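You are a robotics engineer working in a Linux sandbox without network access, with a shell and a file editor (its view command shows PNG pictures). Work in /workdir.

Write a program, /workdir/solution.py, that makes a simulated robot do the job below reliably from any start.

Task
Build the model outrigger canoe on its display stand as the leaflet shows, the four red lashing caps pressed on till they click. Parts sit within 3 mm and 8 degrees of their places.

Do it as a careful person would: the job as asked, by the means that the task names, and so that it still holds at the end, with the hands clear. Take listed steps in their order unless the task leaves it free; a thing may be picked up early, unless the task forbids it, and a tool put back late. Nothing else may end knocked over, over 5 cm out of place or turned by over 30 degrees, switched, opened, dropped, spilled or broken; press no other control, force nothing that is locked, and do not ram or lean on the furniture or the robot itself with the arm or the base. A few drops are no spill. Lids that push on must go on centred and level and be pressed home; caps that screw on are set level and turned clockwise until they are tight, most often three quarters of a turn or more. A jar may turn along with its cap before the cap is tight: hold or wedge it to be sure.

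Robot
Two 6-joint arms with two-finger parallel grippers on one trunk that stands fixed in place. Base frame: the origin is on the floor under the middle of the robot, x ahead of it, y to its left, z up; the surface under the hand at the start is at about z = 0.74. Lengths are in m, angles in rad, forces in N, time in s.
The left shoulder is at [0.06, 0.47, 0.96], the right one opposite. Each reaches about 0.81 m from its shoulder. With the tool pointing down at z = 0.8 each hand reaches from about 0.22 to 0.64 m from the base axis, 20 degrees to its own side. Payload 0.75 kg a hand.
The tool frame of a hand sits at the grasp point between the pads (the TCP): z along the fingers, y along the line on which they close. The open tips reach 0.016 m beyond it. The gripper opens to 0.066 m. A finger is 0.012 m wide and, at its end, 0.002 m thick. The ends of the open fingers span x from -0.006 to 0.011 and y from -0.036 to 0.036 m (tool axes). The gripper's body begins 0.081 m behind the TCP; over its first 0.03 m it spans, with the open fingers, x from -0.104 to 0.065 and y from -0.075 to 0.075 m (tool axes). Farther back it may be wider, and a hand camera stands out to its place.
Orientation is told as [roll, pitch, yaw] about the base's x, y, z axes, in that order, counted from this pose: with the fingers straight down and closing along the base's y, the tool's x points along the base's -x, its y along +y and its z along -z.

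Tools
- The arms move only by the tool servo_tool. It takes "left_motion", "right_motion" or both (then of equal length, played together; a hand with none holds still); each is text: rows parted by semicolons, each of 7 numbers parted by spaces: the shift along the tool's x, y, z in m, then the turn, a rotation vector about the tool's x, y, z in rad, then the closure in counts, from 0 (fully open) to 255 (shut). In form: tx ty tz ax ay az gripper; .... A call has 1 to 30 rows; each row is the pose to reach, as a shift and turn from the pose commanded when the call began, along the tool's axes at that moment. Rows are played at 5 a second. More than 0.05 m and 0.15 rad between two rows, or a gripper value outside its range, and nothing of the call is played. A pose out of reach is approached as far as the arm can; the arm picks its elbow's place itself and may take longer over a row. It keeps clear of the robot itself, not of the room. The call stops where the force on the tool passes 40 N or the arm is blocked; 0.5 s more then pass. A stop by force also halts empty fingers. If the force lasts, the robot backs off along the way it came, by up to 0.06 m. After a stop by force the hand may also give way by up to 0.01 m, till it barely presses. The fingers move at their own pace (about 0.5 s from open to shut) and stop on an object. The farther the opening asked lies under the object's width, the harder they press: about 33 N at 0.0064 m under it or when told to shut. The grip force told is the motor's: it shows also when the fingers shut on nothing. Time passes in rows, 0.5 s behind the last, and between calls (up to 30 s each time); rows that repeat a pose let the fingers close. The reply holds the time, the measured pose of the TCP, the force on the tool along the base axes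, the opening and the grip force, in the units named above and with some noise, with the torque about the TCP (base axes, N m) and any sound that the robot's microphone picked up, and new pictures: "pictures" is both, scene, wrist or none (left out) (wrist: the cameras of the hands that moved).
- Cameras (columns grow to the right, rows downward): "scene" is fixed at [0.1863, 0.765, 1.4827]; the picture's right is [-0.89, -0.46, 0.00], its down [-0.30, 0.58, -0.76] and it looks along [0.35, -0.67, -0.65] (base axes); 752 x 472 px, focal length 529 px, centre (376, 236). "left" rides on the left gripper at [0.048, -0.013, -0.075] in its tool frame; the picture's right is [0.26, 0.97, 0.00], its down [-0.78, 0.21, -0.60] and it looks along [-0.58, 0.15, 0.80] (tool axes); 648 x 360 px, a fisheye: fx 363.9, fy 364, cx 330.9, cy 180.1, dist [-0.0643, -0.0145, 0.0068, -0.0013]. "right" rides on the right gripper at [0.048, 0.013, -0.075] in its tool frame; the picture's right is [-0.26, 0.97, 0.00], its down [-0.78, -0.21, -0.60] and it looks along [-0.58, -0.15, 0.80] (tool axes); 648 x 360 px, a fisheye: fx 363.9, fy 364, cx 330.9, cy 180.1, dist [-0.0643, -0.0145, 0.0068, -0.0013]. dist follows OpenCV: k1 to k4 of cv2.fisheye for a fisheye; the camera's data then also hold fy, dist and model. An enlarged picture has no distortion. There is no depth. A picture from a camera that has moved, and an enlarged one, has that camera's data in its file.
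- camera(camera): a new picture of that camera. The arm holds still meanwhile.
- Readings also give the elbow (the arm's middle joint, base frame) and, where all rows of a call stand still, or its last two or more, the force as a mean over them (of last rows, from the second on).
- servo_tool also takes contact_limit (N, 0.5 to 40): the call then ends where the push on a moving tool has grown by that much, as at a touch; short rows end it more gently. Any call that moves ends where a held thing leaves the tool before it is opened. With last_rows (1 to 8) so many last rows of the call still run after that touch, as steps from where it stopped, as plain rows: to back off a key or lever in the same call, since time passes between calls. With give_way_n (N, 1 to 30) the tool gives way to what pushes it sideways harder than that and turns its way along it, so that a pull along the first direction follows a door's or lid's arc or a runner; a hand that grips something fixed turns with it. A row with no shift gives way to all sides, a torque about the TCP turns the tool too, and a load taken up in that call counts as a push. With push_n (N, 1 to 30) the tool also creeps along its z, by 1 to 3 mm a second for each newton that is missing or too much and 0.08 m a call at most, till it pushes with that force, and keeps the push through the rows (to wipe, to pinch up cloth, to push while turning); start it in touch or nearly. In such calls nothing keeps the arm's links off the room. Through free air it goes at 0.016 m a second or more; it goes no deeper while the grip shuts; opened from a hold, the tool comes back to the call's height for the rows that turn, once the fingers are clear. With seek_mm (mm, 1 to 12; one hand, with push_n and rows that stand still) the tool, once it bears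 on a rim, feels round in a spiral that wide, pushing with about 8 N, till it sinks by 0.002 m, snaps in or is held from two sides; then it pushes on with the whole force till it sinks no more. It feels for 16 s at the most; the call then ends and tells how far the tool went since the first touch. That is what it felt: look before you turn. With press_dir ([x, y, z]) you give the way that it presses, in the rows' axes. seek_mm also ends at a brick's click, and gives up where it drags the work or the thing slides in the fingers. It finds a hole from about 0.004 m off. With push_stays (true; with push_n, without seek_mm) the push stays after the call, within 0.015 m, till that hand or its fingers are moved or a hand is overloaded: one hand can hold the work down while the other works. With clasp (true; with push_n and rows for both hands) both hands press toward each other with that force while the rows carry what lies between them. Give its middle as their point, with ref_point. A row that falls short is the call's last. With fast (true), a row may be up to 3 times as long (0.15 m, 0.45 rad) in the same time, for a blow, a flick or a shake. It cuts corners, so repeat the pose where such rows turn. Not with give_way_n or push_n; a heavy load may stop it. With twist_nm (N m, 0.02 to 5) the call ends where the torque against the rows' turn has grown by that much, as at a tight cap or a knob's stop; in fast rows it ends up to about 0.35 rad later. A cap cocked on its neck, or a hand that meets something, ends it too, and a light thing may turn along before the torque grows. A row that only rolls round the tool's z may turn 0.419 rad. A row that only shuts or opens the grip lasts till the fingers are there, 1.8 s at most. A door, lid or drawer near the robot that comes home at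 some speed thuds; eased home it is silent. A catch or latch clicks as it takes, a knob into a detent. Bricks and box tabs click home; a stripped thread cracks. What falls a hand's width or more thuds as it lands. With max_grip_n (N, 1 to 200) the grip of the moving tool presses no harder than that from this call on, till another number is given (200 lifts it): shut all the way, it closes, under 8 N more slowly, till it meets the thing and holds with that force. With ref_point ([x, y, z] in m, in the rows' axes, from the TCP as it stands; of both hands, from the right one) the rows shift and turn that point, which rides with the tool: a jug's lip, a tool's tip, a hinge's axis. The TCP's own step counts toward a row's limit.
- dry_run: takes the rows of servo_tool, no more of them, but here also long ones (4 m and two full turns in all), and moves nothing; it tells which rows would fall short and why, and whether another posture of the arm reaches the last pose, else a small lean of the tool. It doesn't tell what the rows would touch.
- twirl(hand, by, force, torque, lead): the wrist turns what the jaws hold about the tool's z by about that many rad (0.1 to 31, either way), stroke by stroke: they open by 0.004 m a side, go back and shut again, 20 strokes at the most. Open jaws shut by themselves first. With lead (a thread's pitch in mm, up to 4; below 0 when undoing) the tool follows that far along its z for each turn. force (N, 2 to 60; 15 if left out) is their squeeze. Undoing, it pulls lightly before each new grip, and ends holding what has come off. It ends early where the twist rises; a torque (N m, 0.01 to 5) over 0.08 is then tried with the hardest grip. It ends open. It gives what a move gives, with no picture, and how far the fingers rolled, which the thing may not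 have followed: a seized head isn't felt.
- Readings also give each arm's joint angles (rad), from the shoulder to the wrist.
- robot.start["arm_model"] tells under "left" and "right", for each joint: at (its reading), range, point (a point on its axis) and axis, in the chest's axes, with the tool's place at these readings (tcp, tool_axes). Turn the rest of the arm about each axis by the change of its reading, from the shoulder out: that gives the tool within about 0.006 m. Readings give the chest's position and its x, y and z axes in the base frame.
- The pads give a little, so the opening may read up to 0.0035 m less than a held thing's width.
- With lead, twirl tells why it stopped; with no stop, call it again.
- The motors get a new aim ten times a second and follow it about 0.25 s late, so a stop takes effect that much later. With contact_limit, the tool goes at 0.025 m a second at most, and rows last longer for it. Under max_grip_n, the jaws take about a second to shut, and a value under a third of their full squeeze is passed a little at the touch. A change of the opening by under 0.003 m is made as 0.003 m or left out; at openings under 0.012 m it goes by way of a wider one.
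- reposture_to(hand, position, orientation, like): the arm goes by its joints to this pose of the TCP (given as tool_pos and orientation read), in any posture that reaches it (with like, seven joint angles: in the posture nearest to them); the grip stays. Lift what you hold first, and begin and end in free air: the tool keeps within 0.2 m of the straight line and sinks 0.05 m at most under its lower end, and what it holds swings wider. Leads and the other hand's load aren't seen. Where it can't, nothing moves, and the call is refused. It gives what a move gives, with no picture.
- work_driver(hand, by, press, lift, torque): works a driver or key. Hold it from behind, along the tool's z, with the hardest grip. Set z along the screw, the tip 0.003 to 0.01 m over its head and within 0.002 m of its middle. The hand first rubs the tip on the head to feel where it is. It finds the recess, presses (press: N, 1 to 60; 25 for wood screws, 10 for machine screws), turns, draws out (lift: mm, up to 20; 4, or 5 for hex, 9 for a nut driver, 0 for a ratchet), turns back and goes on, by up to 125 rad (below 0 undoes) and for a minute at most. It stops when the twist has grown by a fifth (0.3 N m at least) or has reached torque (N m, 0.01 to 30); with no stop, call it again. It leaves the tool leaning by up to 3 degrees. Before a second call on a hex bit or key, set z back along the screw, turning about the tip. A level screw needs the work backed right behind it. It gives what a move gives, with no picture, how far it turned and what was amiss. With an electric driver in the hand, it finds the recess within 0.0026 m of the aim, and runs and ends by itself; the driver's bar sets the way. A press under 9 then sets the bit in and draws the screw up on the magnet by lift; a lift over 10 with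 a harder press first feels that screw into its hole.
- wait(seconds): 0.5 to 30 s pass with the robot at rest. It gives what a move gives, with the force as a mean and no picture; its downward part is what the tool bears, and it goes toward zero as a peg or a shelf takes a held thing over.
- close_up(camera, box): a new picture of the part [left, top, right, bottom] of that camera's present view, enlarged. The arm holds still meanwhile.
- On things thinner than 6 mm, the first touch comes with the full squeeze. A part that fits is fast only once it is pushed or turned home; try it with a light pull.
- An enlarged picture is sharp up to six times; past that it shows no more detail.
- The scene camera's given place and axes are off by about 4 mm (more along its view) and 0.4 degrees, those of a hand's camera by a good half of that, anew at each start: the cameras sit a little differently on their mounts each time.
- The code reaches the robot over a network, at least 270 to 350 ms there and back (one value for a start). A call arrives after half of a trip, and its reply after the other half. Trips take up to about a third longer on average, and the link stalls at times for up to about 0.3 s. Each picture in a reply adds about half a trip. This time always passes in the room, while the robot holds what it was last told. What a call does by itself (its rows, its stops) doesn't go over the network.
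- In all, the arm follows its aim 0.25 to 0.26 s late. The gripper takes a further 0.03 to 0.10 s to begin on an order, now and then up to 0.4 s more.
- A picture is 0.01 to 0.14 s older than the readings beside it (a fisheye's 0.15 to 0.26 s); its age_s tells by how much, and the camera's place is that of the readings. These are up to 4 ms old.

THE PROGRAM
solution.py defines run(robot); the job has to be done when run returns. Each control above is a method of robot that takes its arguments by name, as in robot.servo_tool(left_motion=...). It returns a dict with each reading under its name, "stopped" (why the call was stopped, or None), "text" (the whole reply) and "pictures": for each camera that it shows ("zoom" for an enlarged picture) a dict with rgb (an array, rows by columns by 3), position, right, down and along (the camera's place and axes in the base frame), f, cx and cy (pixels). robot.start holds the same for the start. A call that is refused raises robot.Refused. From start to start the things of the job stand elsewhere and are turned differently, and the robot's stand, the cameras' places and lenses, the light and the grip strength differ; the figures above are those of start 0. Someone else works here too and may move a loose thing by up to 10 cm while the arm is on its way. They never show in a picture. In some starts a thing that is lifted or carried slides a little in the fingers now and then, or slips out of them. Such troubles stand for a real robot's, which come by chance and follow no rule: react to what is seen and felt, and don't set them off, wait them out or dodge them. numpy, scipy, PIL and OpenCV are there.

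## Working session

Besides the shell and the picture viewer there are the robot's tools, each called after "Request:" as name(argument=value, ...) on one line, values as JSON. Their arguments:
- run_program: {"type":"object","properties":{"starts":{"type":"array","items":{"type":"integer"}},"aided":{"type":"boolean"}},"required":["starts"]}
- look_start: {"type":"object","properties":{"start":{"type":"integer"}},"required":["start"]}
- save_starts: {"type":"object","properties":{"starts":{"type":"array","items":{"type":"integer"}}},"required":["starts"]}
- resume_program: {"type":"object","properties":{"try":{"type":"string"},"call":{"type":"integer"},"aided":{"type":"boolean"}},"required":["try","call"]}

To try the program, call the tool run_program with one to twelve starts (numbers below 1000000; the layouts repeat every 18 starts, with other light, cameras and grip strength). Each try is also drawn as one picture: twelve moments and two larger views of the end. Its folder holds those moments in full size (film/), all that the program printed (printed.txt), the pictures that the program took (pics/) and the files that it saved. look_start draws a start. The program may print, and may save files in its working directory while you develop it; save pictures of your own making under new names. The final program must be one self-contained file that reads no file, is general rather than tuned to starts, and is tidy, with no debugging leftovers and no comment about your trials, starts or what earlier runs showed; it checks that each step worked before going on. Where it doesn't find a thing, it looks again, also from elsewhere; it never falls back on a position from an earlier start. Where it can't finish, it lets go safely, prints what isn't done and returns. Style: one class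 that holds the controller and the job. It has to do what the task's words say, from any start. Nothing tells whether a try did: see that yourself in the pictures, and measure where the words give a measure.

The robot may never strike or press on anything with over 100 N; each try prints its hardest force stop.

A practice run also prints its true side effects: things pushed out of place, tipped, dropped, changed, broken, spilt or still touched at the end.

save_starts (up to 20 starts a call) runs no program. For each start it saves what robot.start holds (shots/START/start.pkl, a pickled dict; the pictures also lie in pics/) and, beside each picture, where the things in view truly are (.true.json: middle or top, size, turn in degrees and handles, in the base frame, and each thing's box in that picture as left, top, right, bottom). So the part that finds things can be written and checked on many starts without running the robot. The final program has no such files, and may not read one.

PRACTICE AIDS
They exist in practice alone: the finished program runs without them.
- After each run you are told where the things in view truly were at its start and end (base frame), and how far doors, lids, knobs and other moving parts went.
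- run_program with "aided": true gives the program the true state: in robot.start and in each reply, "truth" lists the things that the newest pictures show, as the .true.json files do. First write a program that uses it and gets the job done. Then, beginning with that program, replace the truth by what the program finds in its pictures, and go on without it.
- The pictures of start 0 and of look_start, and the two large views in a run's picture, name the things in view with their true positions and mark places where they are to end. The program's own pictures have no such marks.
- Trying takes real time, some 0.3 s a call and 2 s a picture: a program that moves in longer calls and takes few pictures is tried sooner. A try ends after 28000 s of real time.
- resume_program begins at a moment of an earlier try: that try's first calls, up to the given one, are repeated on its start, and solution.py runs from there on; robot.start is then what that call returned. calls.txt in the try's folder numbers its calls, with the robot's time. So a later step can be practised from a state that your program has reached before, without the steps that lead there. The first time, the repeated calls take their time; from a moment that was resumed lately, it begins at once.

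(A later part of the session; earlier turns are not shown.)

```bash
cd /workdir; cat src/hands.py
```

```text
from core import *

REST = {hand: frame(DOWN, [0.24, 0.42 * SIDE[hand], 1.07]) for hand in HANDS}


class Hands(Core):
    def note(self, *words):
        pass

    # -------------------------------------------------------------- looking

    def look(self, camera, things, points=None, margin=0.012):
        """Photographs the points, or else the things, and fits the things to the picture."""
        if points is None:
            points = np.concatenate([apply(self.pose(thing), thing.form.corners) for thing in things])
        return self.match(self.photograph(camera, points, margin), things)

    def viewpoint(self, hand, points, distances, busy=(), across=(), unlike=(), without=()):
        """A pose from which the hand's camera sees the points, apart from the busy points and not along the ways across."""
        arm, centre, now = self.arms[hand], np.mean(points, 0), self.joints(hand)
        ahead, options = apply(arm.camera.T, unit(np.array([0, -0.25, 1]))) - arm.camera.T[:3, 3], []
        for yaw, pitch, roll, distance in self.random.uniform([-2.4, -1.0, -0.6, distances[0]], [2.4, 0.9, 0.6, distances[1]], (500, 4)):
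            R = rotation(Z * (yaw - 0.5 * SIDE[hand])) @ rotation(Y * pitch) @ rotation(X * roll) @ DOWN
            eye = centre - R @ ahead * distance
            options.append((frame(R, eye - R @ arm.camera.T[:3, 3]), eye))
        here = self.pose(arm.camera)
        if unit(apply(inverse(here), centre)) @ unit([0, -0.2, 1]) > 0.9 and distances[0] * 0.8 < norm(here[:3, 3] - centre) < distances[1] * 1.1:
            options.append((self.tool(hand), here[:3, 3]))
        rated = []
        for T, eye in options:
            q, ray = self.solve(hand, T), unit(centre - eye)
            if leeway(q) > 0.1 and T[0, 3] > 0.16 and ray[2] < -0.25:
                cost = norm(centre - eye) / distances[1] + 0.1 * norm(q - now) + sum(2 * (ray @ way) ** 2 for way in across) + sum(3 * max(0, ray @ way + 0.2) ** 2 for way in unlike)
                rated.append((cost + max(0, 0.3 - leeway(q)), T, q, eye))
        bodies = [(form, W) for thing, form, W, _ in self.bodies(arm.camera)
                  if not any(thing is t for t in without) and not (thing == "finger" and norm(W[:3, 3] - self.tool(hand)[:3, 3]) < 0.04)]
        solid, best = self.obstacles(hand), (np.inf, None)
        for cost, T, q, eye in sorted(rated, key=lambda option: option[0]):
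            if cost >= best[0]:
                break
            if self.clearance(hand, q, solid, self.opening(hand), self.load(hand)) > 0.025 and (
                    not len(busy) or self.clearance(hand, q, busy, WIDEST) > 0.028):
                shown = unhidden(points - eye, np.arange(len(points)), [(form, shifted(W, -eye), -1 * MM) for form, W in bodies])
                best = min(best, (cost + 3 * (1 - len(shown) / len(points)), T), key=lambda option: option[0])
        return best[1]

    def peer(self, hand, points, distances, opening=WIDEST, **demands):
        """Takes the hand to a viewpoint, if there is one."""
        T = self.viewpoint(hand, points, distances, **demands)
        if T is not None:
            self.travel(hand, T, None if self.arms[hand].load else opening)
        return T is not None

    def retire(self, hand):
        if norm((self.tool(hand) - REST[hand])[:3, 3]) > 0.04:
            self.travel(hand, REST[hand], None if self.arms[hand].load else WIDEST)

    # -------------------------------------------------------------- choosing grasps

    def goal(self, step):
        """Where a step's part belongs, given where the parts that hold it are."""
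        frames = [self.pose(host.thing) @ inverse(host.T) @ step.T for host in step.hosts]
        points = np.array([apply(W, point) for W, point in zip(frames, step.points)])
        R = frames[0][:3, :3]
        if len(points) == 2:
            R = swing(R @ unit(step.points[1] - step.points[0]), unit(points[1] - points[0])) @ R
        return frame(R, points.mean(0) - R @ step.points.mean(0))

    def awkwardness(self, hand, T, width, lift=0.04):
        """A cost for the hand to stand at each T, go up by lift and back off, minding only its joints and the table."""
        room = leeway(self.solve(hand, T))
        free = (room > 0.03) & (tip_height(T, spread_for(width)) > TABLE) & (body_height(hand, T) > TABLE + 7 * MM)
        near = T[free]
        free[free] = np.minimum(*[leeway(self.solve(hand, shifted(near, way))) for way in (Z * lift, near[..., :3, 2] * -0.045)]) > 0
        return np.where(free, 3 * np.maximum(0, 0.3 - room) + 0.5 * np.arccos(np.clip(-T[..., 2, 2], -1, 1)) ** 2, np.inf)

    def tightness(self, hand, T, width, points):
        """A cost for how near the points the hand comes at T and on its way in."""
        gap = self.clearance(hand, self.solve(hand, T), points, spread_for(width), floor=0)
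        if gap < 2.5 * MM or self.clearance(hand, self.solve(hand, T @ frame(p=Z * -0.045)), points, spread_for(width), floor=0) < 4 * MM:
            return np.inf
        return max(0, 1 - gap / (8 * MM))

    def stances(self, name, W, hand, points, lift=0.04, askew=0):
        """For each grasp of a part at W, the least cost, and the turn of the part that has it."""
        spec = KINDS[name]
        points = points[norm(points - apply(W, spec.form.centre), axis=1) < spec.form.radius + 0.33]
        tools, widths = skewed(W @ spec.tools, spec.widths, askew)
        tools = raised(tools, widths)
        rough = self.awkwardness(hand, tools, widths, lift) + np.where(widths > WIDEST - 6 * MM, np.inf, 0)
        costs, turns = np.full(len(tools), np.inf), np.zeros(len(tools), int)
        for i, width in enumerate(widths[:, 0]):
            for j in np.argsort(rough[i]):
                if rough[i, j] >= costs[i] - 0.1:
                    break
                costs[i], turns[i] = min((costs[i], turns[i]), (rough[i, j] + self.tightness(hand, tools[i, j], width, points), j))
        return costs, turns

    def access(self, thing, without=()):
        """The cost of taking up a part, and how far askew the fingers have to come for it."""
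        points = self.cloud([thing, *without])
        for askew in (0,) if thing.kind not in ("seat", "boom", "prow") or thing.parent else (0, 0.35, -0.35, 0.7, -0.7):
            cost = min(self.stances(thing.kind, self.pose(thing), hand, points, askew=askew)[0].min() for hand in HANDS) + 3 * abs(askew)
            if np.isfinite(cost):
                return cost, askew
        return np.inf, 0

    @staticmethod
    def leverage(step):
        """For each grasp, a cost for being beside the part's weight and far from its joints."""
        spec = KINDS[step.kind]
        return np.array([norm((g.point - spec.weight_at)[:2]) / 0.06 + norm(g.point - step.points.mean(0)) / 0.15 for g in spec.grasps])

    def free_spots(self, thing, points, keep_out=np.zeros((0, 3))):
        """Poses in which the part could be put down on the table, with a cost for each."""
        spec, (near, far, right, left) = KINDS[thing.kind], self.table
        low = cKDTree(np.concatenate([points[::3], keep_out[::3]])[:, :2])
        upright = spec.rests[0][2, 2] > 0.999
        poses = np.array([placed(x, y, TABLE / MM, yaw) @ rest for rest in spec.rests[:2] + spec.rests[:1]
                          for x, y, yaw in self.random.uniform([near / MM, right / MM, 0], [far / MM, left / MM, 7], (700, 3))])
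        outline = thinned(spec.form.skin, 40) @ poses[:, :2, :3].transpose(0, 2, 1) + poses[:, None, :2, 3]
        room = np.minimum(low.query(outline, distance_upper_bound=0.06)[0].min(1), 0.06)
        inside = ((outline > [near + 0.025, right]) & (outline < [far, left])).all((1, 2))
        costs = (0.06 - room) / 0.04 + (poses[:, 2, 2] < 0.999) * 1.5 * upright
        return poses[inside & (room > 0.018)], costs[inside & (room > 0.018)]

    def pair_gap(self, spec, hand, mine, theirs):
        """The gap between the two grippers when they hold one part, the grasps given by their flat indices."""
        key = (mine, theirs)[::SIDE[hand]]
        if key not in spec.gaps:
            (A, a), (B, b) = [(spec.tools.reshape(-1, 4, 4)[i], spread_for(spec.widths[i // len(spec.turns), 0])) for i in key]
            spec.gaps[key] = -1 if A[:3, 2] @ B[:3, 2] > 0.55 or norm(apply(A, PAD) - apply(B, PAD)) < 0.018 else min(
                gripper_gap("left", apply(inverse(A) @ B, gripper_points("right", b, 5)), a),
                gripper_gap("right", apply(inverse(B) @ A, gripper_points("left", a, 5)), b))
        return spec.gaps[key]

    def plan(self, thing, finish, changes=2):
        """The cheapest way to end up holding a part, given the cost of finishing with each hand and grasp.

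        Gives the cost and the first hold: hand, grasp, turn of the part, and the change of grasp that follows, if any.
        """
        spec, points, held = KINDS[thing.kind], self.cloud([thing]), getattr(thing.parent, "hand", None)
        count, askew = len(spec.grasps), 0 if held else self.access(thing)[1]
        if held:
            start = {hand: (np.where((np.arange(count) == self.nearest_grasp(thing)[0]) & (hand == held), 0, np.inf), np.zeros(count, int)) for hand in HANDS}
        else:
            start = {hand: self.stances(thing.kind, self.pose(thing), hand, points, askew=askew) for hand in HANDS}
        values, nexts, stops = finish, {hand: [None] * count for hand in HANDS}, None
        for depth in range(changes + 1):
            cost, hand, i = min((cost, hand, i) for hand in HANDS for i, cost in enumerate(start[hand][0] + values[hand]))
            if cost < 3 * (depth + 1) or depth == changes or all(np.isinf(costs).all() for costs in values.values()):
                return cost, Record(hand=hand, grasp=spec.grasps[i], turn=spec.turns[start[hand][1][i]], change=nexts[hand][i], askew=askew)
            stops = stops or self.stops(thing, points)
            better = {hand: values[hand].copy() for hand in HANDS}
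            for hand in HANDS:
                for change in (self.relay, self.handover):
                    for i, cost, how in change(spec, hand, stops, values, points):
                        if cost < better[hand][i]:
                            better[hand][i], nexts[hand][i] = cost, how
            values = better

    def stops(self, thing, points):
        """Poses on the table and in the air in which a part could change its grasp, with each hand's cost of each grasp there."""
        spec = KINDS[thing.kind]
        spots, costs = self.free_spots(thing, points)
        some = np.argsort(costs + 4 * np.abs(spots[:, 1, 3]) + self.random.uniform(0, 1.5, len(costs)))[:40 if len(spec.turns) > 2 else 160]
        air = np.array([frame(R, centre - R @ spec.weight_at) for R, centre in zip(
            Rotation.random(250, self.random).as_matrix(), self.random.uniform([0.27, -0.07, 0.93], [0.4, 0.07, 1.04], (250, 3)))])
        solid = cKDTree(points)
        air = air[[len(spec.turns) <= 2 and solid.query(apply(W, thinned(spec.form.skin, 40)))[0].min() > 0.05
                   and apply(W, spec.form.corners)[:, 2].min() > TABLE + 0.05 for W in air]]
        table = {hand: self.awkwardness(hand, raised(spots[some, None, None] @ spec.tools, spec.widths), spec.widths) for hand in HANDS}
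        aloft = {hand: 0.3 * self.awkwardness(hand, air[:, None, None] @ spec.tools, spec.widths, 0) for hand in HANDS}
        return Record(spots=spots[some], spot_costs=costs[some], table=table, air=air, aloft=aloft)

    def relay(self, spec, hand, stops, values, points):
        """For each of the hand's grasps, the best place to put the part down and take it anew."""
        def checked(hand, costs, spot):
            """The least of the costs (by grasp and turn) at a spot that has room for the hand."""
            for flat in np.argsort(costs, axis=None)[:6]:
                i, j = divmod(flat, costs.shape[1])
                if np.isfinite(costs[i, j]):
                    width = spec.grasps[i].width
                    cost = costs[i, j] + self.tightness(hand, raised(stops.spots[spot] @ spec.tools[i, j], width), width, points[::2])
                    if np.isfinite(cost):
                        return cost, j
            return np.inf, 0

        onward = stops.spot_costs + [min(checked(other, stops.table[other][spot] + values[other][:, None], spot)[0] for other in HANDS)
                                     for spot in range(len(stops.spots))]
        totals = stops.table[hand] + onward[:, None, None] + 2
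        for i in range(len(spec.grasps)):
            for spot in np.argsort(totals[:, i].min(1))[:4]:
                cost, j = checked(hand, np.where(np.arange(len(spec.grasps))[:, None] == i, totals[spot], np.inf), spot)
                if np.isfinite(cost):
                    yield i, cost, Record(T=stops.spots[spot] @ spec.turns[j], taker=None)
                    break

    def handover(self, spec, hand, stops, values, points):
        """For each of the hand's grasps, the best pose and grasp in which the other hand takes the part over."""
        other, turns = OTHER[hand], len(spec.turns)
        if not len(stops.air):
            return
        takes = (stops.aloft[other] + values[other][:, None]).reshape(len(stops.air), -1)
        takers = [j for j in np.argsort(takes.min(0))[:70] if np.isfinite(takes[:, j].min())]
        for i in range(len(spec.grasps) if takers else 0):
            totals, best = stops.aloft[hand][:, i, :1] + takes[:, takers] + 2, (np.inf, None)
            for k in np.argsort(totals.min(0))[:30]:
                stop = totals[:, k].argmin()
                if totals[stop, k] >= best[0]:
                    break
                gap = self.pair_gap(spec, hand, i * turns, takers[k])
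                cost = totals[stop, k] + 2 * max(0, 1 - gap / (16 * MM))
                if gap > 7 * MM and cost < best[0]:
                    best = cost, Record(T=stops.air[stop], taker=spec.grasps[takers[k] // turns], turn=spec.turns[takers[k] % turns])
            yield i, *best

    def nearest_grasp(self, thing):
        """The indices of the grasp and turn that come closest to how a part is held."""
        spec = KINDS[thing.kind]
        off = thing.T @ spec.tools
        misses = norm(off[..., :3, :3] @ PAD + off[..., :3, 3] - PAD, axis=-1) / 0.02 + norm(off[..., :3, :3] - np.eye(3), axis=(-2, -1))
        return np.unravel_index(misses.argmin(), misses.shape)

    # -------------------------------------------------------------- taking and letting go

    def rename(self, thing, turn):
        """Gives a symmetric part the frame that is turned by turn."""
        A = adjoint(inverse(turn))
        thing.T = thing.T @ turn
        self.covariance[thing.at] = A @ self.covariance[thing.at]
        self.covariance[:, thing.at] = self.covariance[:, thing.at] @ A.T

    def settle(self, hand, T, point, within, tries=4, speed=0.05):
        """Goes to T and corrects till the point (in the tool's frame) is within these mm along the base axes."""
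        for _ in range(tries):
            miss = apply(self.tool(hand), point) - apply(T, point)
            if norm(miss / (np.array(within) * MM)) < 1 and angle(self.tool(hand), T) < 0.012:
                return
            self.slide(hand, T, speed)

    def make_room(self, hand, poses, load=None):
        """Sends the other hand to its rest if it is in the way of these poses."""
        other = OTHER[hand]
        points = self.arm_cloud(other, self.joints(other), self.opening(other), self.load(other))
        if any(self.clearance(hand, self.solve(hand, T), points, WIDEST, load, floor=0) < 0.028 for T in poses):
            self.travel(other, REST[other])

    def pick(self, thing, hand, grasp, askew=0):
        arm, opening = self.arms[hand], spread_for(skewed(grasp.T, grasp.width, askew)[1])

        def stance(back):
            return raised(*skewed(self.pose(thing) @ grasp.T, grasp.width, askew)) @ frame(p=-Z * back)

        giver = getattr(thing.parent, "hand", None)
        if not giver:
            self.make_room(hand, [stance(0), stance(0.045)])
        wide = self.clearance(hand, self.solve(hand, stance(0.045)), self.obstacles(hand), WIDEST) > 8 * MM
        self.travel(hand, stance(0.045), WIDEST if wide else opening)
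        self.loosen(thing, [1.5, 1.5, 0.2], [0.003, 0.003, 0.02])
        self.sighted(arm.camera, thing)
        arm.closure, arm.grasp = int(np.interp(opening, *CLOSURES)), grasp
        self.slide(hand, stance(0.02))
        self.sighted(arm.camera, thing, apply(self.pose(thing), grasp.point))
        self.slide(hand, stance(0))
        self.settle(hand, stance(0), PAD, [1.6, 1.6, 1.6], 3)
        self.grip(hand, 0)
        self.note("grip", thing.kind, hand, round(self.opening(hand) / MM, 1), round(grasp.width / MM, 1))
        if not -5 * MM < self.opening(hand) - grasp.width < 2.5 * MM or self.opening(hand) < 0.8 * MM:
            self.open_and_leave(hand)
            self.lose(thing, "the fingers did not close on the %s" % thing.kind)
        self.attach(thing, arm)
        arm.load, arm.held_at = thing, self.opening(hand)
        if giver:
            self.open_and_leave(giver)
        point, closing = apply(thing.T, grasp.point), thing.T[:3, :3] @ grasp.T[:3, 1]
        R = swing(closing, Y)
        thing.T = frame(R, point * [1, 0, 1] - R @ point) @ thing.T
        self.loosen(thing, np.add([0.7, 0.7, 0.5], 4 * abs(askew)), [0.015, 0.025, 0.015], self.tool(hand) @ frame(p=PAD))

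    def lose(self, thing, why, fallen=False):
        """Gives up a thing's pose, unless it is in a hand, and with it the step."""
        if not hasattr(thing.parent, "hand"):
            self.attach(thing, None)
            thing.found, thing.fallen = False, thing.fallen or fallen
        raise Setback(why)

    def sighted(self, camera, thing, point=None):
        """Makes sure of a thing's pose, or of its part around a point between the fingers."""
        things = [thing, *(self.fingers(camera.parent) if point is not None else [])]
        points = None if point is None else [point, *[apply(self.pose(finger), PAD) for finger in things[1:]]]
        scores = self.look(camera, things, points, 0.02 if point is None else min(0.045, 0.012 + thing.form.radius))
        self.note("  sighted", thing.kind, scores)
        if scores[0] < (FAIR if point is None else POOR) and not self.regain(thing, [camera]):
            self.lose(thing, "the %s is not where it was" % thing.kind)

    def regain(self, thing, cameras):
        """Finds a thing again that has shifted a little, in the fingers or where it stands."""
        hand, W, memory = getattr(thing.parent, "hand", None), self.pose(thing), self.remember()
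        about = self.tool(hand) @ frame(p=PAD) if hand else frame(p=self.middle(thing))
        shift, turn = np.array([[6, 0.5, 6], [0.02, 0.4, 0.02]] if hand else [[5, 5, 2], [0.04, 0.04, 0.15]])
        views = [self.expose(self.photograph(camera, apply(W, thing.form.corners), 0.03), self.things) for camera in cameras]
        steps = self.random.normal(size=(1500, 6)) * np.r_[shift * MM, turn]
        poses = np.array([about @ twist(step) for step in steps]) @ inverse(about) @ W
        T = best_poses(views, thing.form, poses, 0.3 * shift + 0.6, 0.15 * turn + 0.01, apply(inverse(W), about[:3, 3]), 8, about[:3, :3])[0][0]
        thing.T = inverse(self.pose(thing.parent)) @ T
        self.loosen(thing, 0.3 * shift + 0.5, 0.15 * turn + 0.01, about)
        scores = np.array([self.match(view, [thing])[0] for view in views])
        self.note("  REGAIN", thing.kind, scores, untwist(inverse(about) @ self.pose(thing) @ inverse(W) @ about) * 1e3)
        if not (scores > FAIR).any() or (scores < POOR).any():
            self.restore(memory)
            return False
        return True

    def open_and_leave(self, hand):
        arm = self.arms[hand]
        arm.load = None
        self.grip(hand, spread_for(arm.grasp.width))
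        self.slide(hand, self.tool(hand) @ frame(p=-Z * 0.045), 0.1)

    def release(self, hand, parent):
        thing = self.arms[hand].load
        self.attach(thing, parent)
        self.loosen(thing, [0.7, 0.7, 1.5], 0.02)
        self.open_and_leave(hand)

    def carry(self, hand, W):
        """Takes the held part to the pose W."""
        T = W @ inverse(self.arms[hand].load.T)
        self.make_room(hand, [T, shifted(T, Z * 0.04), shifted(T, Z * -0.03)], self.load(hand))
        self.travel(hand, T)

    def put_down(self, hand, W):
        thing = self.arms[hand].load
        self.carry(hand, shifted(W, Z * 0.025))
        self.loosen_grip(hand)
        self.sighted(self.arms[hand].camera, thing)
        for height in (0.006, -0.001):
            self.slide(hand, shifted(W, Z * height) @ inverse(thing.T), 0.04, learn=height > 0)
        self.release(hand, None)
        self.lay(thing, 2, 0.05)
        thing.fallen = True
        self.sighted(self.arms[hand].camera, thing)

    def loosen_grip(self, hand):
        """Allows for the held part's having crept in the fingers."""
        self.loosen(self.arms[hand].load, [1, 0.3, 1], [0.01, 0.035, 0.01], self.tool(hand) @ frame(p=PAD))

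    def set_aside(self, hand, keep_out=np.zeros((0, 3))):
        """Puts the held part down on a free spot of the table."""
        thing, points, width = self.arms[hand].load, self.cloud(), self.arms[hand].grasp.width
        spots, costs = self.free_spots(thing, points, keep_out)
        tools = raised(spots @ inverse(thing.T), width)
        costs = costs + self.awkwardness(hand, tools, width) + 3 * norm(spots[:, :2, 3] - [0.4, 0.25 * SIDE[hand]], axis=1)
        for i in np.argsort(costs)[:60]:
            if np.isfinite(costs[i] + self.tightness(hand, tools[i], width, points)):
                return self.put_down(hand, spots[i])
        raise Setback("no place to put the %s down" % thing.kind)

    def ground(self, points, without=None):
        """The height of the table, the stand's board or a rack under these points."""
        height = TABLE + 0 * points[..., 0]
        for thing in self.things:
            if thing.kind in TOPS and thing.found and thing is not without:
                over = (np.abs(apply(inverse(self.pose(thing)), points)[..., :2]) < TOPS[thing.kind][:2]).all(-1)
                height = np.where(over, TABLE + TOPS[thing.kind][2], height)
        return height

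    def resting(self, thing):
        """The pose at rest on the ground that is nearest to a thing's own."""
        spec, W = KINDS[thing.kind], self.pose(thing)
        rest = max((rest @ turn for rest in spec.rests for turn in spec.turns), key=lambda rest: rest[2, :3] @ W[2, :3])
        yaw = heading(frame(swing(W[:3, :3] @ rest[2, :3], Z) @ W[:3, :3] @ rest[:3, :3].T))
        weight = apply(W, spec.weight_at)
        return frame(rotation(Z * yaw), [*weight[:2], self.ground(weight, thing)]) @ rest

    def lay(self, thing, shift, turn, about=None):
        """Takes it that a thing has come to rest on the table, near its present pose."""
        self.put(thing, None, self.resting(thing))
        self.loosen(thing, [shift, shift, 0.2], [0.002, 0.002, turn], about)

    def fetch(self, thing, finish):
        """Gets hold of a part, changing the grasp as often as it takes; gives the hand."""
        for changes in (3, 2, 2, 1, 1, 0):
            if not hasattr(thing.parent, "hand"):
                self.uncover(thing)
            cost, hold = self.plan(thing, finish, changes)
            self.note("plan %.2f" % cost, hold.hand, hold.grasp.point * 1e3, hold.grasp.T[:3, 2], hold.change and ("handover" if hold.change.taker else "relay"))
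            if np.isinf(cost):
                break
            if hasattr(thing.parent, "hand"):
                self.rename(thing, KINDS[thing.kind].turns[self.nearest_grasp(thing)[1]])
            else:
                self.rename(thing, hold.turn)
                self.pick(thing, hold.hand, hold.grasp, hold.askew)
                self.slide(hold.hand, shifted(self.tool(hold.hand), Z * 0.035))
            if not hold.change:
                return hold.hand
            if hold.change.taker:
                self.carry(hold.hand, hold.change.T)
                self.rename(thing, hold.change.turn)
                self.loosen_grip(hold.hand)
                self.pick(thing, OTHER[hold.hand], hold.change.taker)
                self.slide(hold.hand, self.tool(hold.hand) @ frame(p=-Z * 0.03), 0.1)
                self.travel(hold.hand, REST[hold.hand])
            else:
                self.put_down(hold.hand, hold.change.T)
        raise Setback("no way to take the %s to its place" % thing.kind)

    def uncover(self, thing):
        """Puts aside the loose parts that keep the hands from a thing."""
        while np.isinf(self.access(thing)[0]):
            loose = sorted((other for other in self.loose() if other is not thing and not other.blocked),
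                           key=lambda other: norm(self.middle(other) - self.middle(thing)) - other.form.radius)[:5]
            for count in (1, 2, 3):
                cost, group = min([(self.access(thing, group)[0] + sum(other.form.radius for other in group) / 0.06, group)
                                   for group in itertools.combinations(loose, count)], key=lambda option: option[0], default=(np.inf, ()))
                if np.isfinite(cost):
                    break
            else:
                raise Setback("no way to take the %s" % thing.kind)
            thing.blocked, middle = True, self.middle(thing)
            try:
                self.park(min(group, key=lambda other: self.access(other)[0]), middle + circle(0, 0, 0, 70) * MM)
            finally:
                thing.blocked = False

    def loose(self):
        return [thing for thing in self.things if thing.found and thing.parent is None and KINDS[thing.kind].grasps and thing.kind != "stand"]

    def park(self, thing, keep_out):
        """Moves a part to a free spot of the table."""
        self.note("park", thing.kind)
        spec = KINDS[thing.kind]
        spots, costs = self.free_spots(thing, self.cloud([thing]), keep_out)
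        tools = raised(spots[np.argsort(costs)[:80], None, None] @ spec.tools, spec.widths)
        finish = {hand: np.sort(self.awkwardness(hand, tools, spec.widths).min(2), 0)[:3].sum(0) / 3 for hand in HANDS}
        self.set_aside(self.fetch(thing, finish), keep_out)

    def finishing(self, step, thing):
        points = self.cloud([thing])
        return {hand: 1.5 * self.stances(step.kind, self.goal(step), hand, points, step.depth + 0.02)[0] + self.leverage(step) for hand in HANDS}
```

```bash
cd /workdir; cat src/kit.py src/job.py
```

```text
from body import *

# ------------------------------------------------------------------ the kit


def site(point, closing, up, width, most=120, turns=1):
    """The grasps at a point of a part: the pads close along closing, and the tool leans from -up about that line."""
    grasps = []
    for lean, flip, turn in itertools.product(np.radians(np.arange(-most, most + 1, 12)), (1, -1), range(turns)):
        spin = rotation(up * np.pi * turn / turns)
        y, z = spin @ unit(np.array(closing)) * flip, spin @ rotation(unit(np.array(closing)) * lean) @ -up
        R = np.c_[np.cross(y, z), y, z]
        grasps.append(Record(T=frame(R, np.array(point) * MM - R @ PAD), point=np.array(point) * MM, width=width * MM))
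    return grasps


def edgewise(point, closing, width):
    """The grasps on the edges of a flat part, which are the only ones while it lies on a face."""
    return [grasp for side in (-1, 1) for grasp in site(point, closing, side * Y, width, 60)]


def rest(form, weight_at, down):
    """The pose on a table, with its weight over the origin, of a shape that lies on the face its weight bears on along down."""
    faces = ConvexHull(form.corners).equations
    heights = -faces[:, :3] @ weight_at - faces[:, 3]
    face = np.argmax(faces[:, :3] @ down / heights)
    R = swing(faces[face, :3], -Z)
    return frame(R, Z * heights[face] - R @ weight_at)


def kind(form, turns, weight_at, downs, *sites):
    """A kind of part: its shape, the turns about z that leave it alike, its centre of mass, how it can lie and its grasps."""
    grasps = [grasp for grasps in sites for grasp in grasps
              if min(gripper_gap(hand, apply(inverse(grasp.T), form.skin), grasp.width + 6 * MM) for hand in HANDS) > 0]
    turns, weight_at = np.array([placed(yaw=2 * np.pi * i / turns) for i in range(turns)]), np.array(weight_at) * MM
    return Record(form=form, turns=turns, weight_at=weight_at, grasps=grasps, rests=[rest(form, weight_at, down) for down in downs],
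                  gaps={}, tools=np.array([turns @ grasp.T for grasp in grasps]), widths=np.array([[grasp.width] for grasp in grasps]))


def sail_sites(top, heights):
    widths = np.interp([*heights, 36], [15, top], [10.8, 5.6])
    return [site((0, 0, z), Y, Z, width) for z, width in zip(heights, widths)] + [edgewise((0, 0, 36), X, widths[-1])]


KINDS = {
    "stand": kind(stand_shape(), 1, (0, 0, 7), [-Z], *[site((s * x, y, 24), Y, Z, width, 48) for s in (-1, 1) for x, y, width in ((50, -61, 37), (60, 55, 56.4))]),
    "float": kind(float_shape(), 2, (0, 0, 11), [-Z, Y], *[site((x, 0, 9), Y, Z, 20.6, 72) for x in (0, 24)]),
    "hull": kind(hull_shape(), 2, (0, 0, 20), [-Z, Y], *[site((x, 0, 25), Y, Z, 45.5, 60) for x in (0, 23)]),
    "seat": kind(seat_shape(), 2, (0, 0, 12), [-Z, X, Z], *[site((0, y, 14), X, Z, 14, 180) for y in (0, 17)], site((0, 0, 16.5), Y, Z, 51.8, 180)),
    "boom": kind(boom_shape(), 2, (0, 0, 4.5), [-Z, X, unit(Z + X * 0.9)], *[site((0, y, 6), X, Z, 14.2, 180) for y in (0, 28, 52)]),
    "cap": kind(cap_shape(), 24, (0, 0, 8), [-Z, Z, X], site((0, 0, 10), Y, Z, 15.6, 180)),
    "platform": kind(platform_shape(), 2, (0, 0, 4), [-Z, unit(Z + Y * 0.4)], *[site((x, 0, 6), Y, Z, 46, 72) for x in (0, 20, 60)]),
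    "tiki": kind(tiki_shape(), 1, (0, 0, 24), [-Z, X, Y, -X, -Y], site((0, 0, 35), Y, Z, 21.6, 96, 8), site((0, 0, 9), Y, Z, 20.2, 120, 2)),
    "drum": kind(drum_shape(), 24, (0, 0, 16), [-Z, Z, X], site((0, 0, 19), Y, Z, 24.4, 180)),
    "prow": kind(prow_shape(), 1, (-20, 0, 9), [Y, -Y], *[site((x, 0, z), Y, Z, 11.6) for x, z in ((-6, 8), (-28, 12), (-52, 22))],
                 edgewise((-24, 0, 10.5), (0.27, 0, 0.96), 13.5), edgewise((-42, 0, 16), (0.45, 0, 0.89), 11.5)),
    "stern": kind(stern_shape(), 1, (15, 0, 26), [Y, -Y], *[site((x, 0, z), Y, Z, 11.6) for x, z in ((8, 14), (20, 36), (26, 62))],
                  edgewise((21, 0, 38), (0.96, 0, -0.27), 17)),
    "paddle": kind(paddle_shape(), 2, (0, 0, 70), [Y], site((0, 0, 88), Y, Z, 4.2), site((0, 0, 50), Y, Z, 6.4), edgewise((0, 0, 50), X, 6.4)),
    "large_sail": kind(large_sail_shape(), 1, (25, 0, 125), [Y, -Y], *sail_sites(230, (40, 75, 125, 195))),
    "small_sail": kind(small_sail_shape(), 1, (17, 0, 100), [Y, -Y], *sail_sites(170, (40, 72, 102, 137))),
    "paddle_rack": kind(paddle_rack_shape(), 2, (0, 0, 2), [-Z]),
    "post_rack": kind(post_rack_shape(), 2, (0, 0, 2), [-Z]),
    "sail_rack": kind(sail_rack_shape(), 2, (0, 0, 2), [-Z]),
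    "rail": kind(rail_shape(), 2, (0, 0, 2), [-Z]),
}


# The flat tops that a part may lie on: half their length, half their width and their height.
TOPS = {"stand": np.array([150, 87.5, 12]) * MM, "rail": np.array([4.7, 61.2, 4.4]) * MM,
        **{name: KINDS[name].form.corners.max(0) for name in KINDS if name.endswith("rack")}}
# The parts that come in racks: the rack, how far from its middle the slots are, how high the part's origin is and how it leans.
SLOTS = {"large_sail": ("sail_rack", 66, 4, 0.05), "small_sail": ("sail_rack", 66, 4, 0.05), "paddle": ("paddle_rack", 40.3, 4, 0),
         "stern": ("post_rack", 75, 19.3, 0.035), "prow": ("post_rack", 75, 19.3, -0.06)}
# The order in which things are looked for: large ones first, so that they can't be taken for small ones.
KIT = ("stand", "hull", "float", "post_rack", "sail_rack", "paddle_rack", "large_sail", "small_sail", "stern", "paddle", "paddle", "platform",
       "boom", "boom", "rail", "prow", "drum", "tiki", "seat", "seat", "seat", "cap", "cap", "cap", "cap")


def leaflet():
    """The steps in the leaflet's order.

    Each has a part's place on the stand (mm), how deep the part goes in, and its joints: the step that holds it there
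    and the point of the part that first engages.
    """
    steps = []

    def step(name, place, depth, *joints):
        steps.append(Record(kind=name, T=placed(*place), depth=depth * MM, thing=None, done=False, clicked=False,
                            hosts=[host for host, _ in joints], points=np.array([point for _, point in joints]) * MM))
        return steps[-1]

    keel, foot = 22.2, (0, 0, 0)
    deck = keel + 39.6
    stand = step("stand", (0, 0, 0), 0)
    outrigger = step("float", (0, -61, keel), 12, (stand, (-50, 0, 0)), (stand, (50, 0, 0)))
    hull = step("hull", (0, 55, keel), 12, (stand, (-60, 0, 0)), (stand, (60, 0, 0)))
    for x in (46, 0, -46):
        step("seat", (x, 55, deck - 13.2), 13.2, (hull, foot))
    booms = [step("boom", (x, -3, deck), 19.4, (hull, (0, 58, 0)), (outrigger, (0, -58, 0))) for x in (85, -85)]
    for host, x in itertools.product((hull, outrigger), (85, -85)):
        step("cap", (x, host.T[1, 3] / MM, deck + 9.5), 9.9, (host, foot))
    platform = step("platform", (0, -3, deck + 9.8), 9.2, (booms[0], (85, 0, 0)), (booms[1], (-85, 0, 0)))
    step("tiki", (-36, -3, deck + 18.8), 10, (platform, foot))
    step("drum", (36, -3, deck + 18.8), 10, (platform, foot))
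    step("prow", (-178, 55, deck), 15.2, (hull, (0, 0, -15.2)))
    step("stern", (178, 55, deck), 15.2, (hull, (0, 0, -15.2)))
    for x in (128.3, -128.3):
        step("paddle", (x, -5.3, 14), 16.3, (stand, foot))
    step("large_sail", (-128, 55, deck - 14), 14, (hull, foot))
    step("small_sail", (128, 55, deck - 14), 14, (hull, foot))
    return steps
from fit import *


class Job(Fit):
    # -------------------------------------------------------------- bringing the stand within reach

    def stand_gaps(self, poses, points):
        """For each pose of the stand, the gap between the points and the stand with all that is on it."""
        stand, gaps = self.the("stand"), np.full(len(poses), 0.05)
        for thing in self.things:
            if thing.found and self.rides_on(thing, stand):
                corners = apply(inverse(self.pose(stand)) @ self.pose(thing), thing.form.corners)
                low, high = corners.min(0), corners.max(0)
                near = points[points[:, 2] > TABLE + low[2] - 6 * MM, :2]
                near = near[np.unique((near / 0.006).round(), axis=0, return_index=True)[1]]
                local = (near - poses[:, None, :2, 3]) @ poses[:, :2, :2]
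                gaps = np.minimum(gaps, np.maximum(low[:2] - local, local - high[:2]).max(2).min(1, initial=1))
        return gaps

    def work_cost(self, poses):
        """How badly the stand would suit the work: it should lie across, near the front and between the arms."""
        x, y = poses[:, :2, 3].T
        near = max(self.table[0] + 0.075, 0.385)
        return (np.maximum(x - near, 4 * (near - x)) / 0.06 + ((y - 0.02) / 0.15) ** 2 + np.arcsin(np.abs(poses[:, 0, 0]).clip(0, 1)) / 0.3)

    def drags(self, points, count=500):
        """The ways to drag the stand clear of the points, the best first: the cost, the pose, the hand and the grasp."""
        stand = self.the("stand")
        W, grasps, solid = self.pose(stand), KINDS["stand"].grasps, self.cloud([stand])
        riders = np.concatenate([solid, *[apply(self.pose(thing), thing.form.skin) for thing in self.things if thing.parent is stand]])
        across = (np.pi / 2 - heading(W) + np.pi / 2) % np.pi - np.pi / 2
        moves = self.random.uniform([0.38 - W[0, 3], -0.12, -0.1], [0, 0.12, 1.3], (count, 3)) * [1, 1, across]
        moves[:, 1] *= self.random.random(count) ** 2
        moves[::2, 2] = across
        paths = np.array([[frame(rotation(Z * turn * share) @ W[:3, :3], W[:3, 3] + np.array([x, y, 0]) * share) for share in np.linspace(0, 1, 9)]
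                          for x, y, turn in moves])
        points = points[norm(points[:, :2] - W[:2, 3] + [0.1, 0], axis=1) < 0.45]
        gaps = np.array([self.stand_gaps(paths[:, i], points) for i in range(9)]).T
        costs = self.work_cost(paths[:, -1]) + np.maximum(0, 1 - gaps[:, 2:].min(1) / 0.02)
        starts = {hand: self.stances("stand", W, hand, riders, 0.01)[0] for hand in HANDS if not self.arms[hand].load}
        for i in np.argsort(costs):
            if (gaps[i] >= np.minimum(gaps[i, 0] - MM + 0.002 * np.arange(9), 0.007)).all():
                tools = paths[i, 2::3, None] @ np.array([grasp.T for grasp in grasps])
                options = [(cost, hand, j) for hand in starts for j, cost in enumerate(starts[hand] + self.awkwardness(hand, tools, WIDEST, 0.01).max(0))]
                for cost, hand, j in sorted(options)[:3]:
                    if np.isfinite(cost + sum(self.tightness(hand, T, grasps[j].width, solid) for T in tools[:, j])):
                        yield costs[i], paths[i], hand, grasps[j]
                        break

    def drag(self, path, hand, grasp):
        stand = self.the("stand")
        self.make_room(hand, path[::4] @ grasp.T)
        self.pick(stand, hand, grasp)
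        self.play(hand, [self.solve(hand, shifted(W, Z * (self.pose(stand)[2, 3] - W[2, 3])) @ inverse(stand.T)) for W in path[1:]], 0.06, learn=False)
        pivot = frame(p=apply(self.tool(hand), PAD))
        self.release(hand, None)
        self.lay(stand, 3, 0.08, pivot)
        riders = [thing for thing in self.things if thing.parent is stand]
        for thing in riders:
            self.loosen(thing, 0.5, 0.005)
        self.peer(hand, apply(self.pose(stand), np.array([[0.06, 0, 0.04], [-0.06, 0, 0.04]])), (0.26, 0.36), across=[0.5 * X, 0.5 * Y])
        if not self.look(self.arms[hand].camera, [stand, *riders[:2]])[0] > FAIR:
            self.lose(stand, "the stand is not where it was dragged")

    def bring_stand(self, good_enough, clear_way=False):
        """Drags the stand toward the robot, as far as there is room, till it is good enough."""
        stand = self.the("stand")
        for _ in range(6):
            if good_enough():
                return
            now, points = self.work_cost(self.pose(stand)[None])[0], self.cloud([stand])
            cost, *how = next(self.drags(points), [np.inf])
            self.note("drag %.2f -> %.2f" % (now, cost))
            if clear_way and cost > 1.8:
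                loose = [thing for thing in self.loose() if self.ground(self.middle(thing)) == TABLE]
                best, path, *_ = next(self.drags(self.cloud([stand, *loose])), [np.inf] * 2)
                blocks = [thing for thing in loose if best < min(cost, now) - 0.6 and self.stand_gaps(path, apply(self.pose(thing), thing.form.skin)).min() < 0.008]
                if blocks:
                    self.park(min(blocks, key=lambda thing: self.access(thing)[0]),
                              np.concatenate([apply(W, stand.form.skin[::4] * [1.4, 1.1, 1]) for W in path]))
                    continue
            if cost > now - 0.35:
                return
            self.drag(*how)

    def make_way(self, step):
        """Brings the cradles for the float or the hull within reach; if the part itself is in the way, a hand holds it up meanwhile."""
        def cost():
            return min(costs.min() for costs in self.finishing(step, step.thing).values())

        self.bring_stand(lambda: cost() < 1.5)
        if cost() > 2.2 and step.thing.parent is None:
            hand = HANDS[int(self.middle(self.the("stand"))[1] > 0)]
            self.retire(self.fetch(step.thing, {side: self.leverage(step) + (side != hand) for side in HANDS}))
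            self.bring_stand(lambda: cost() < 1)

    # -------------------------------------------------------------- the job

    def choose(self, step):
        """Takes the loose part of the step's kind that is easiest to get at."""
        loose = [thing for thing in self.things if thing.kind == step.kind and thing.step is None]
        self.search([thing for thing in loose if not any(other.found for other in loose)][:1])
        loose = [thing for thing in loose if thing.found]
        if not loose:
            raise Setback("found no %s" % step.kind)
        step.thing = min(loose, key=lambda thing: self.access(thing)[0])
        step.thing.step = step

    def install(self, step):
        if step.thing is None:
            self.choose(step)
        thing = step.thing
        if step.kind in ("float", "hull") and thing.parent is not self.the("stand"):
            self.make_way(step)
        if step.kind == "tiki" and thing.parent is None:
            self.face(thing, 3)
        if thing.parent is not self.the("stand") or not self.in_place(step):
            hand = self.fetch(thing, self.finishing(step, thing))
            self.present(step, hand)
            self.insert(step, hand)
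            self.let_go(step, hand)
        if step.kind == "tiki":
            self.face(thing, 6)
        if not self.in_place(step):
            raise Setback("the %s does not sit right" % step.kind)
        step.done = True

    def recover(self):
        """After a setback: finds out what the hands still hold, gets them clear and looks for what is lost."""
        for hand, arm in self.arms.items():
            thing = arm.load
            if thing and self.opening(hand) < max(arm.held_at - 0.012, min(0.6 * MM, arm.held_at / 2)):
                self.attach(thing, None)
                arm.load, thing.found, thing.fallen = None, False, True
                self.slide(hand, shifted(self.tool(hand), Z * 0.03))
            elif thing is self.the("stand"):
                self.release(hand, None)
                thing.found = False
        for thing in self.things:
            if not thing.found and thing.T.any() and (thing.step or thing.kind == "stand") and thing.T[2, 3] > 0.5:
                self.searched[:] = 0
                self.search([thing], self.middle(thing), 8)
                if not thing.found:
                    thing.fallen = True
                    self.search([thing], self.middle(thing))
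                if not thing.found:
                    raise Setback("the %s is lost" % thing.kind)

    def persist(self, action, *arguments, tries=7):
        """Does something, recovering from its setbacks."""
        for attempt in range(tries):
            try:
                if attempt:
                    self.recover()
                return action(*arguments)
            except Setback as setback:
                self.note("SETBACK", setback)
                last = setback
        raise last

    def build(self):
        self.survey()
        self.steps[0].thing, self.steps[0].done = self.the("stand"), True
        self.snap("step0")
        self.carry_on()

    def carry_on(self):
        stand = self.the("stand")
        for i, step in enumerate(self.steps):
            if not step.done:
                self.note("-----", i, step.kind)
                self.persist(self.install, step)
                if step.kind == "hull":
                    self.persist(self.bring_stand, lambda: self.work_cost(self.pose(stand)[None])[0] < 1, True)
                caps = [other for other in self.steps if other.kind == "cap" and other.done and not other.clicked]
                if len(caps) == 2:
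                    self.persist(self.press, caps, tries=3)
                self.snap("step%d" % i)
        for hand in HANDS:
            self.retire(hand)
```

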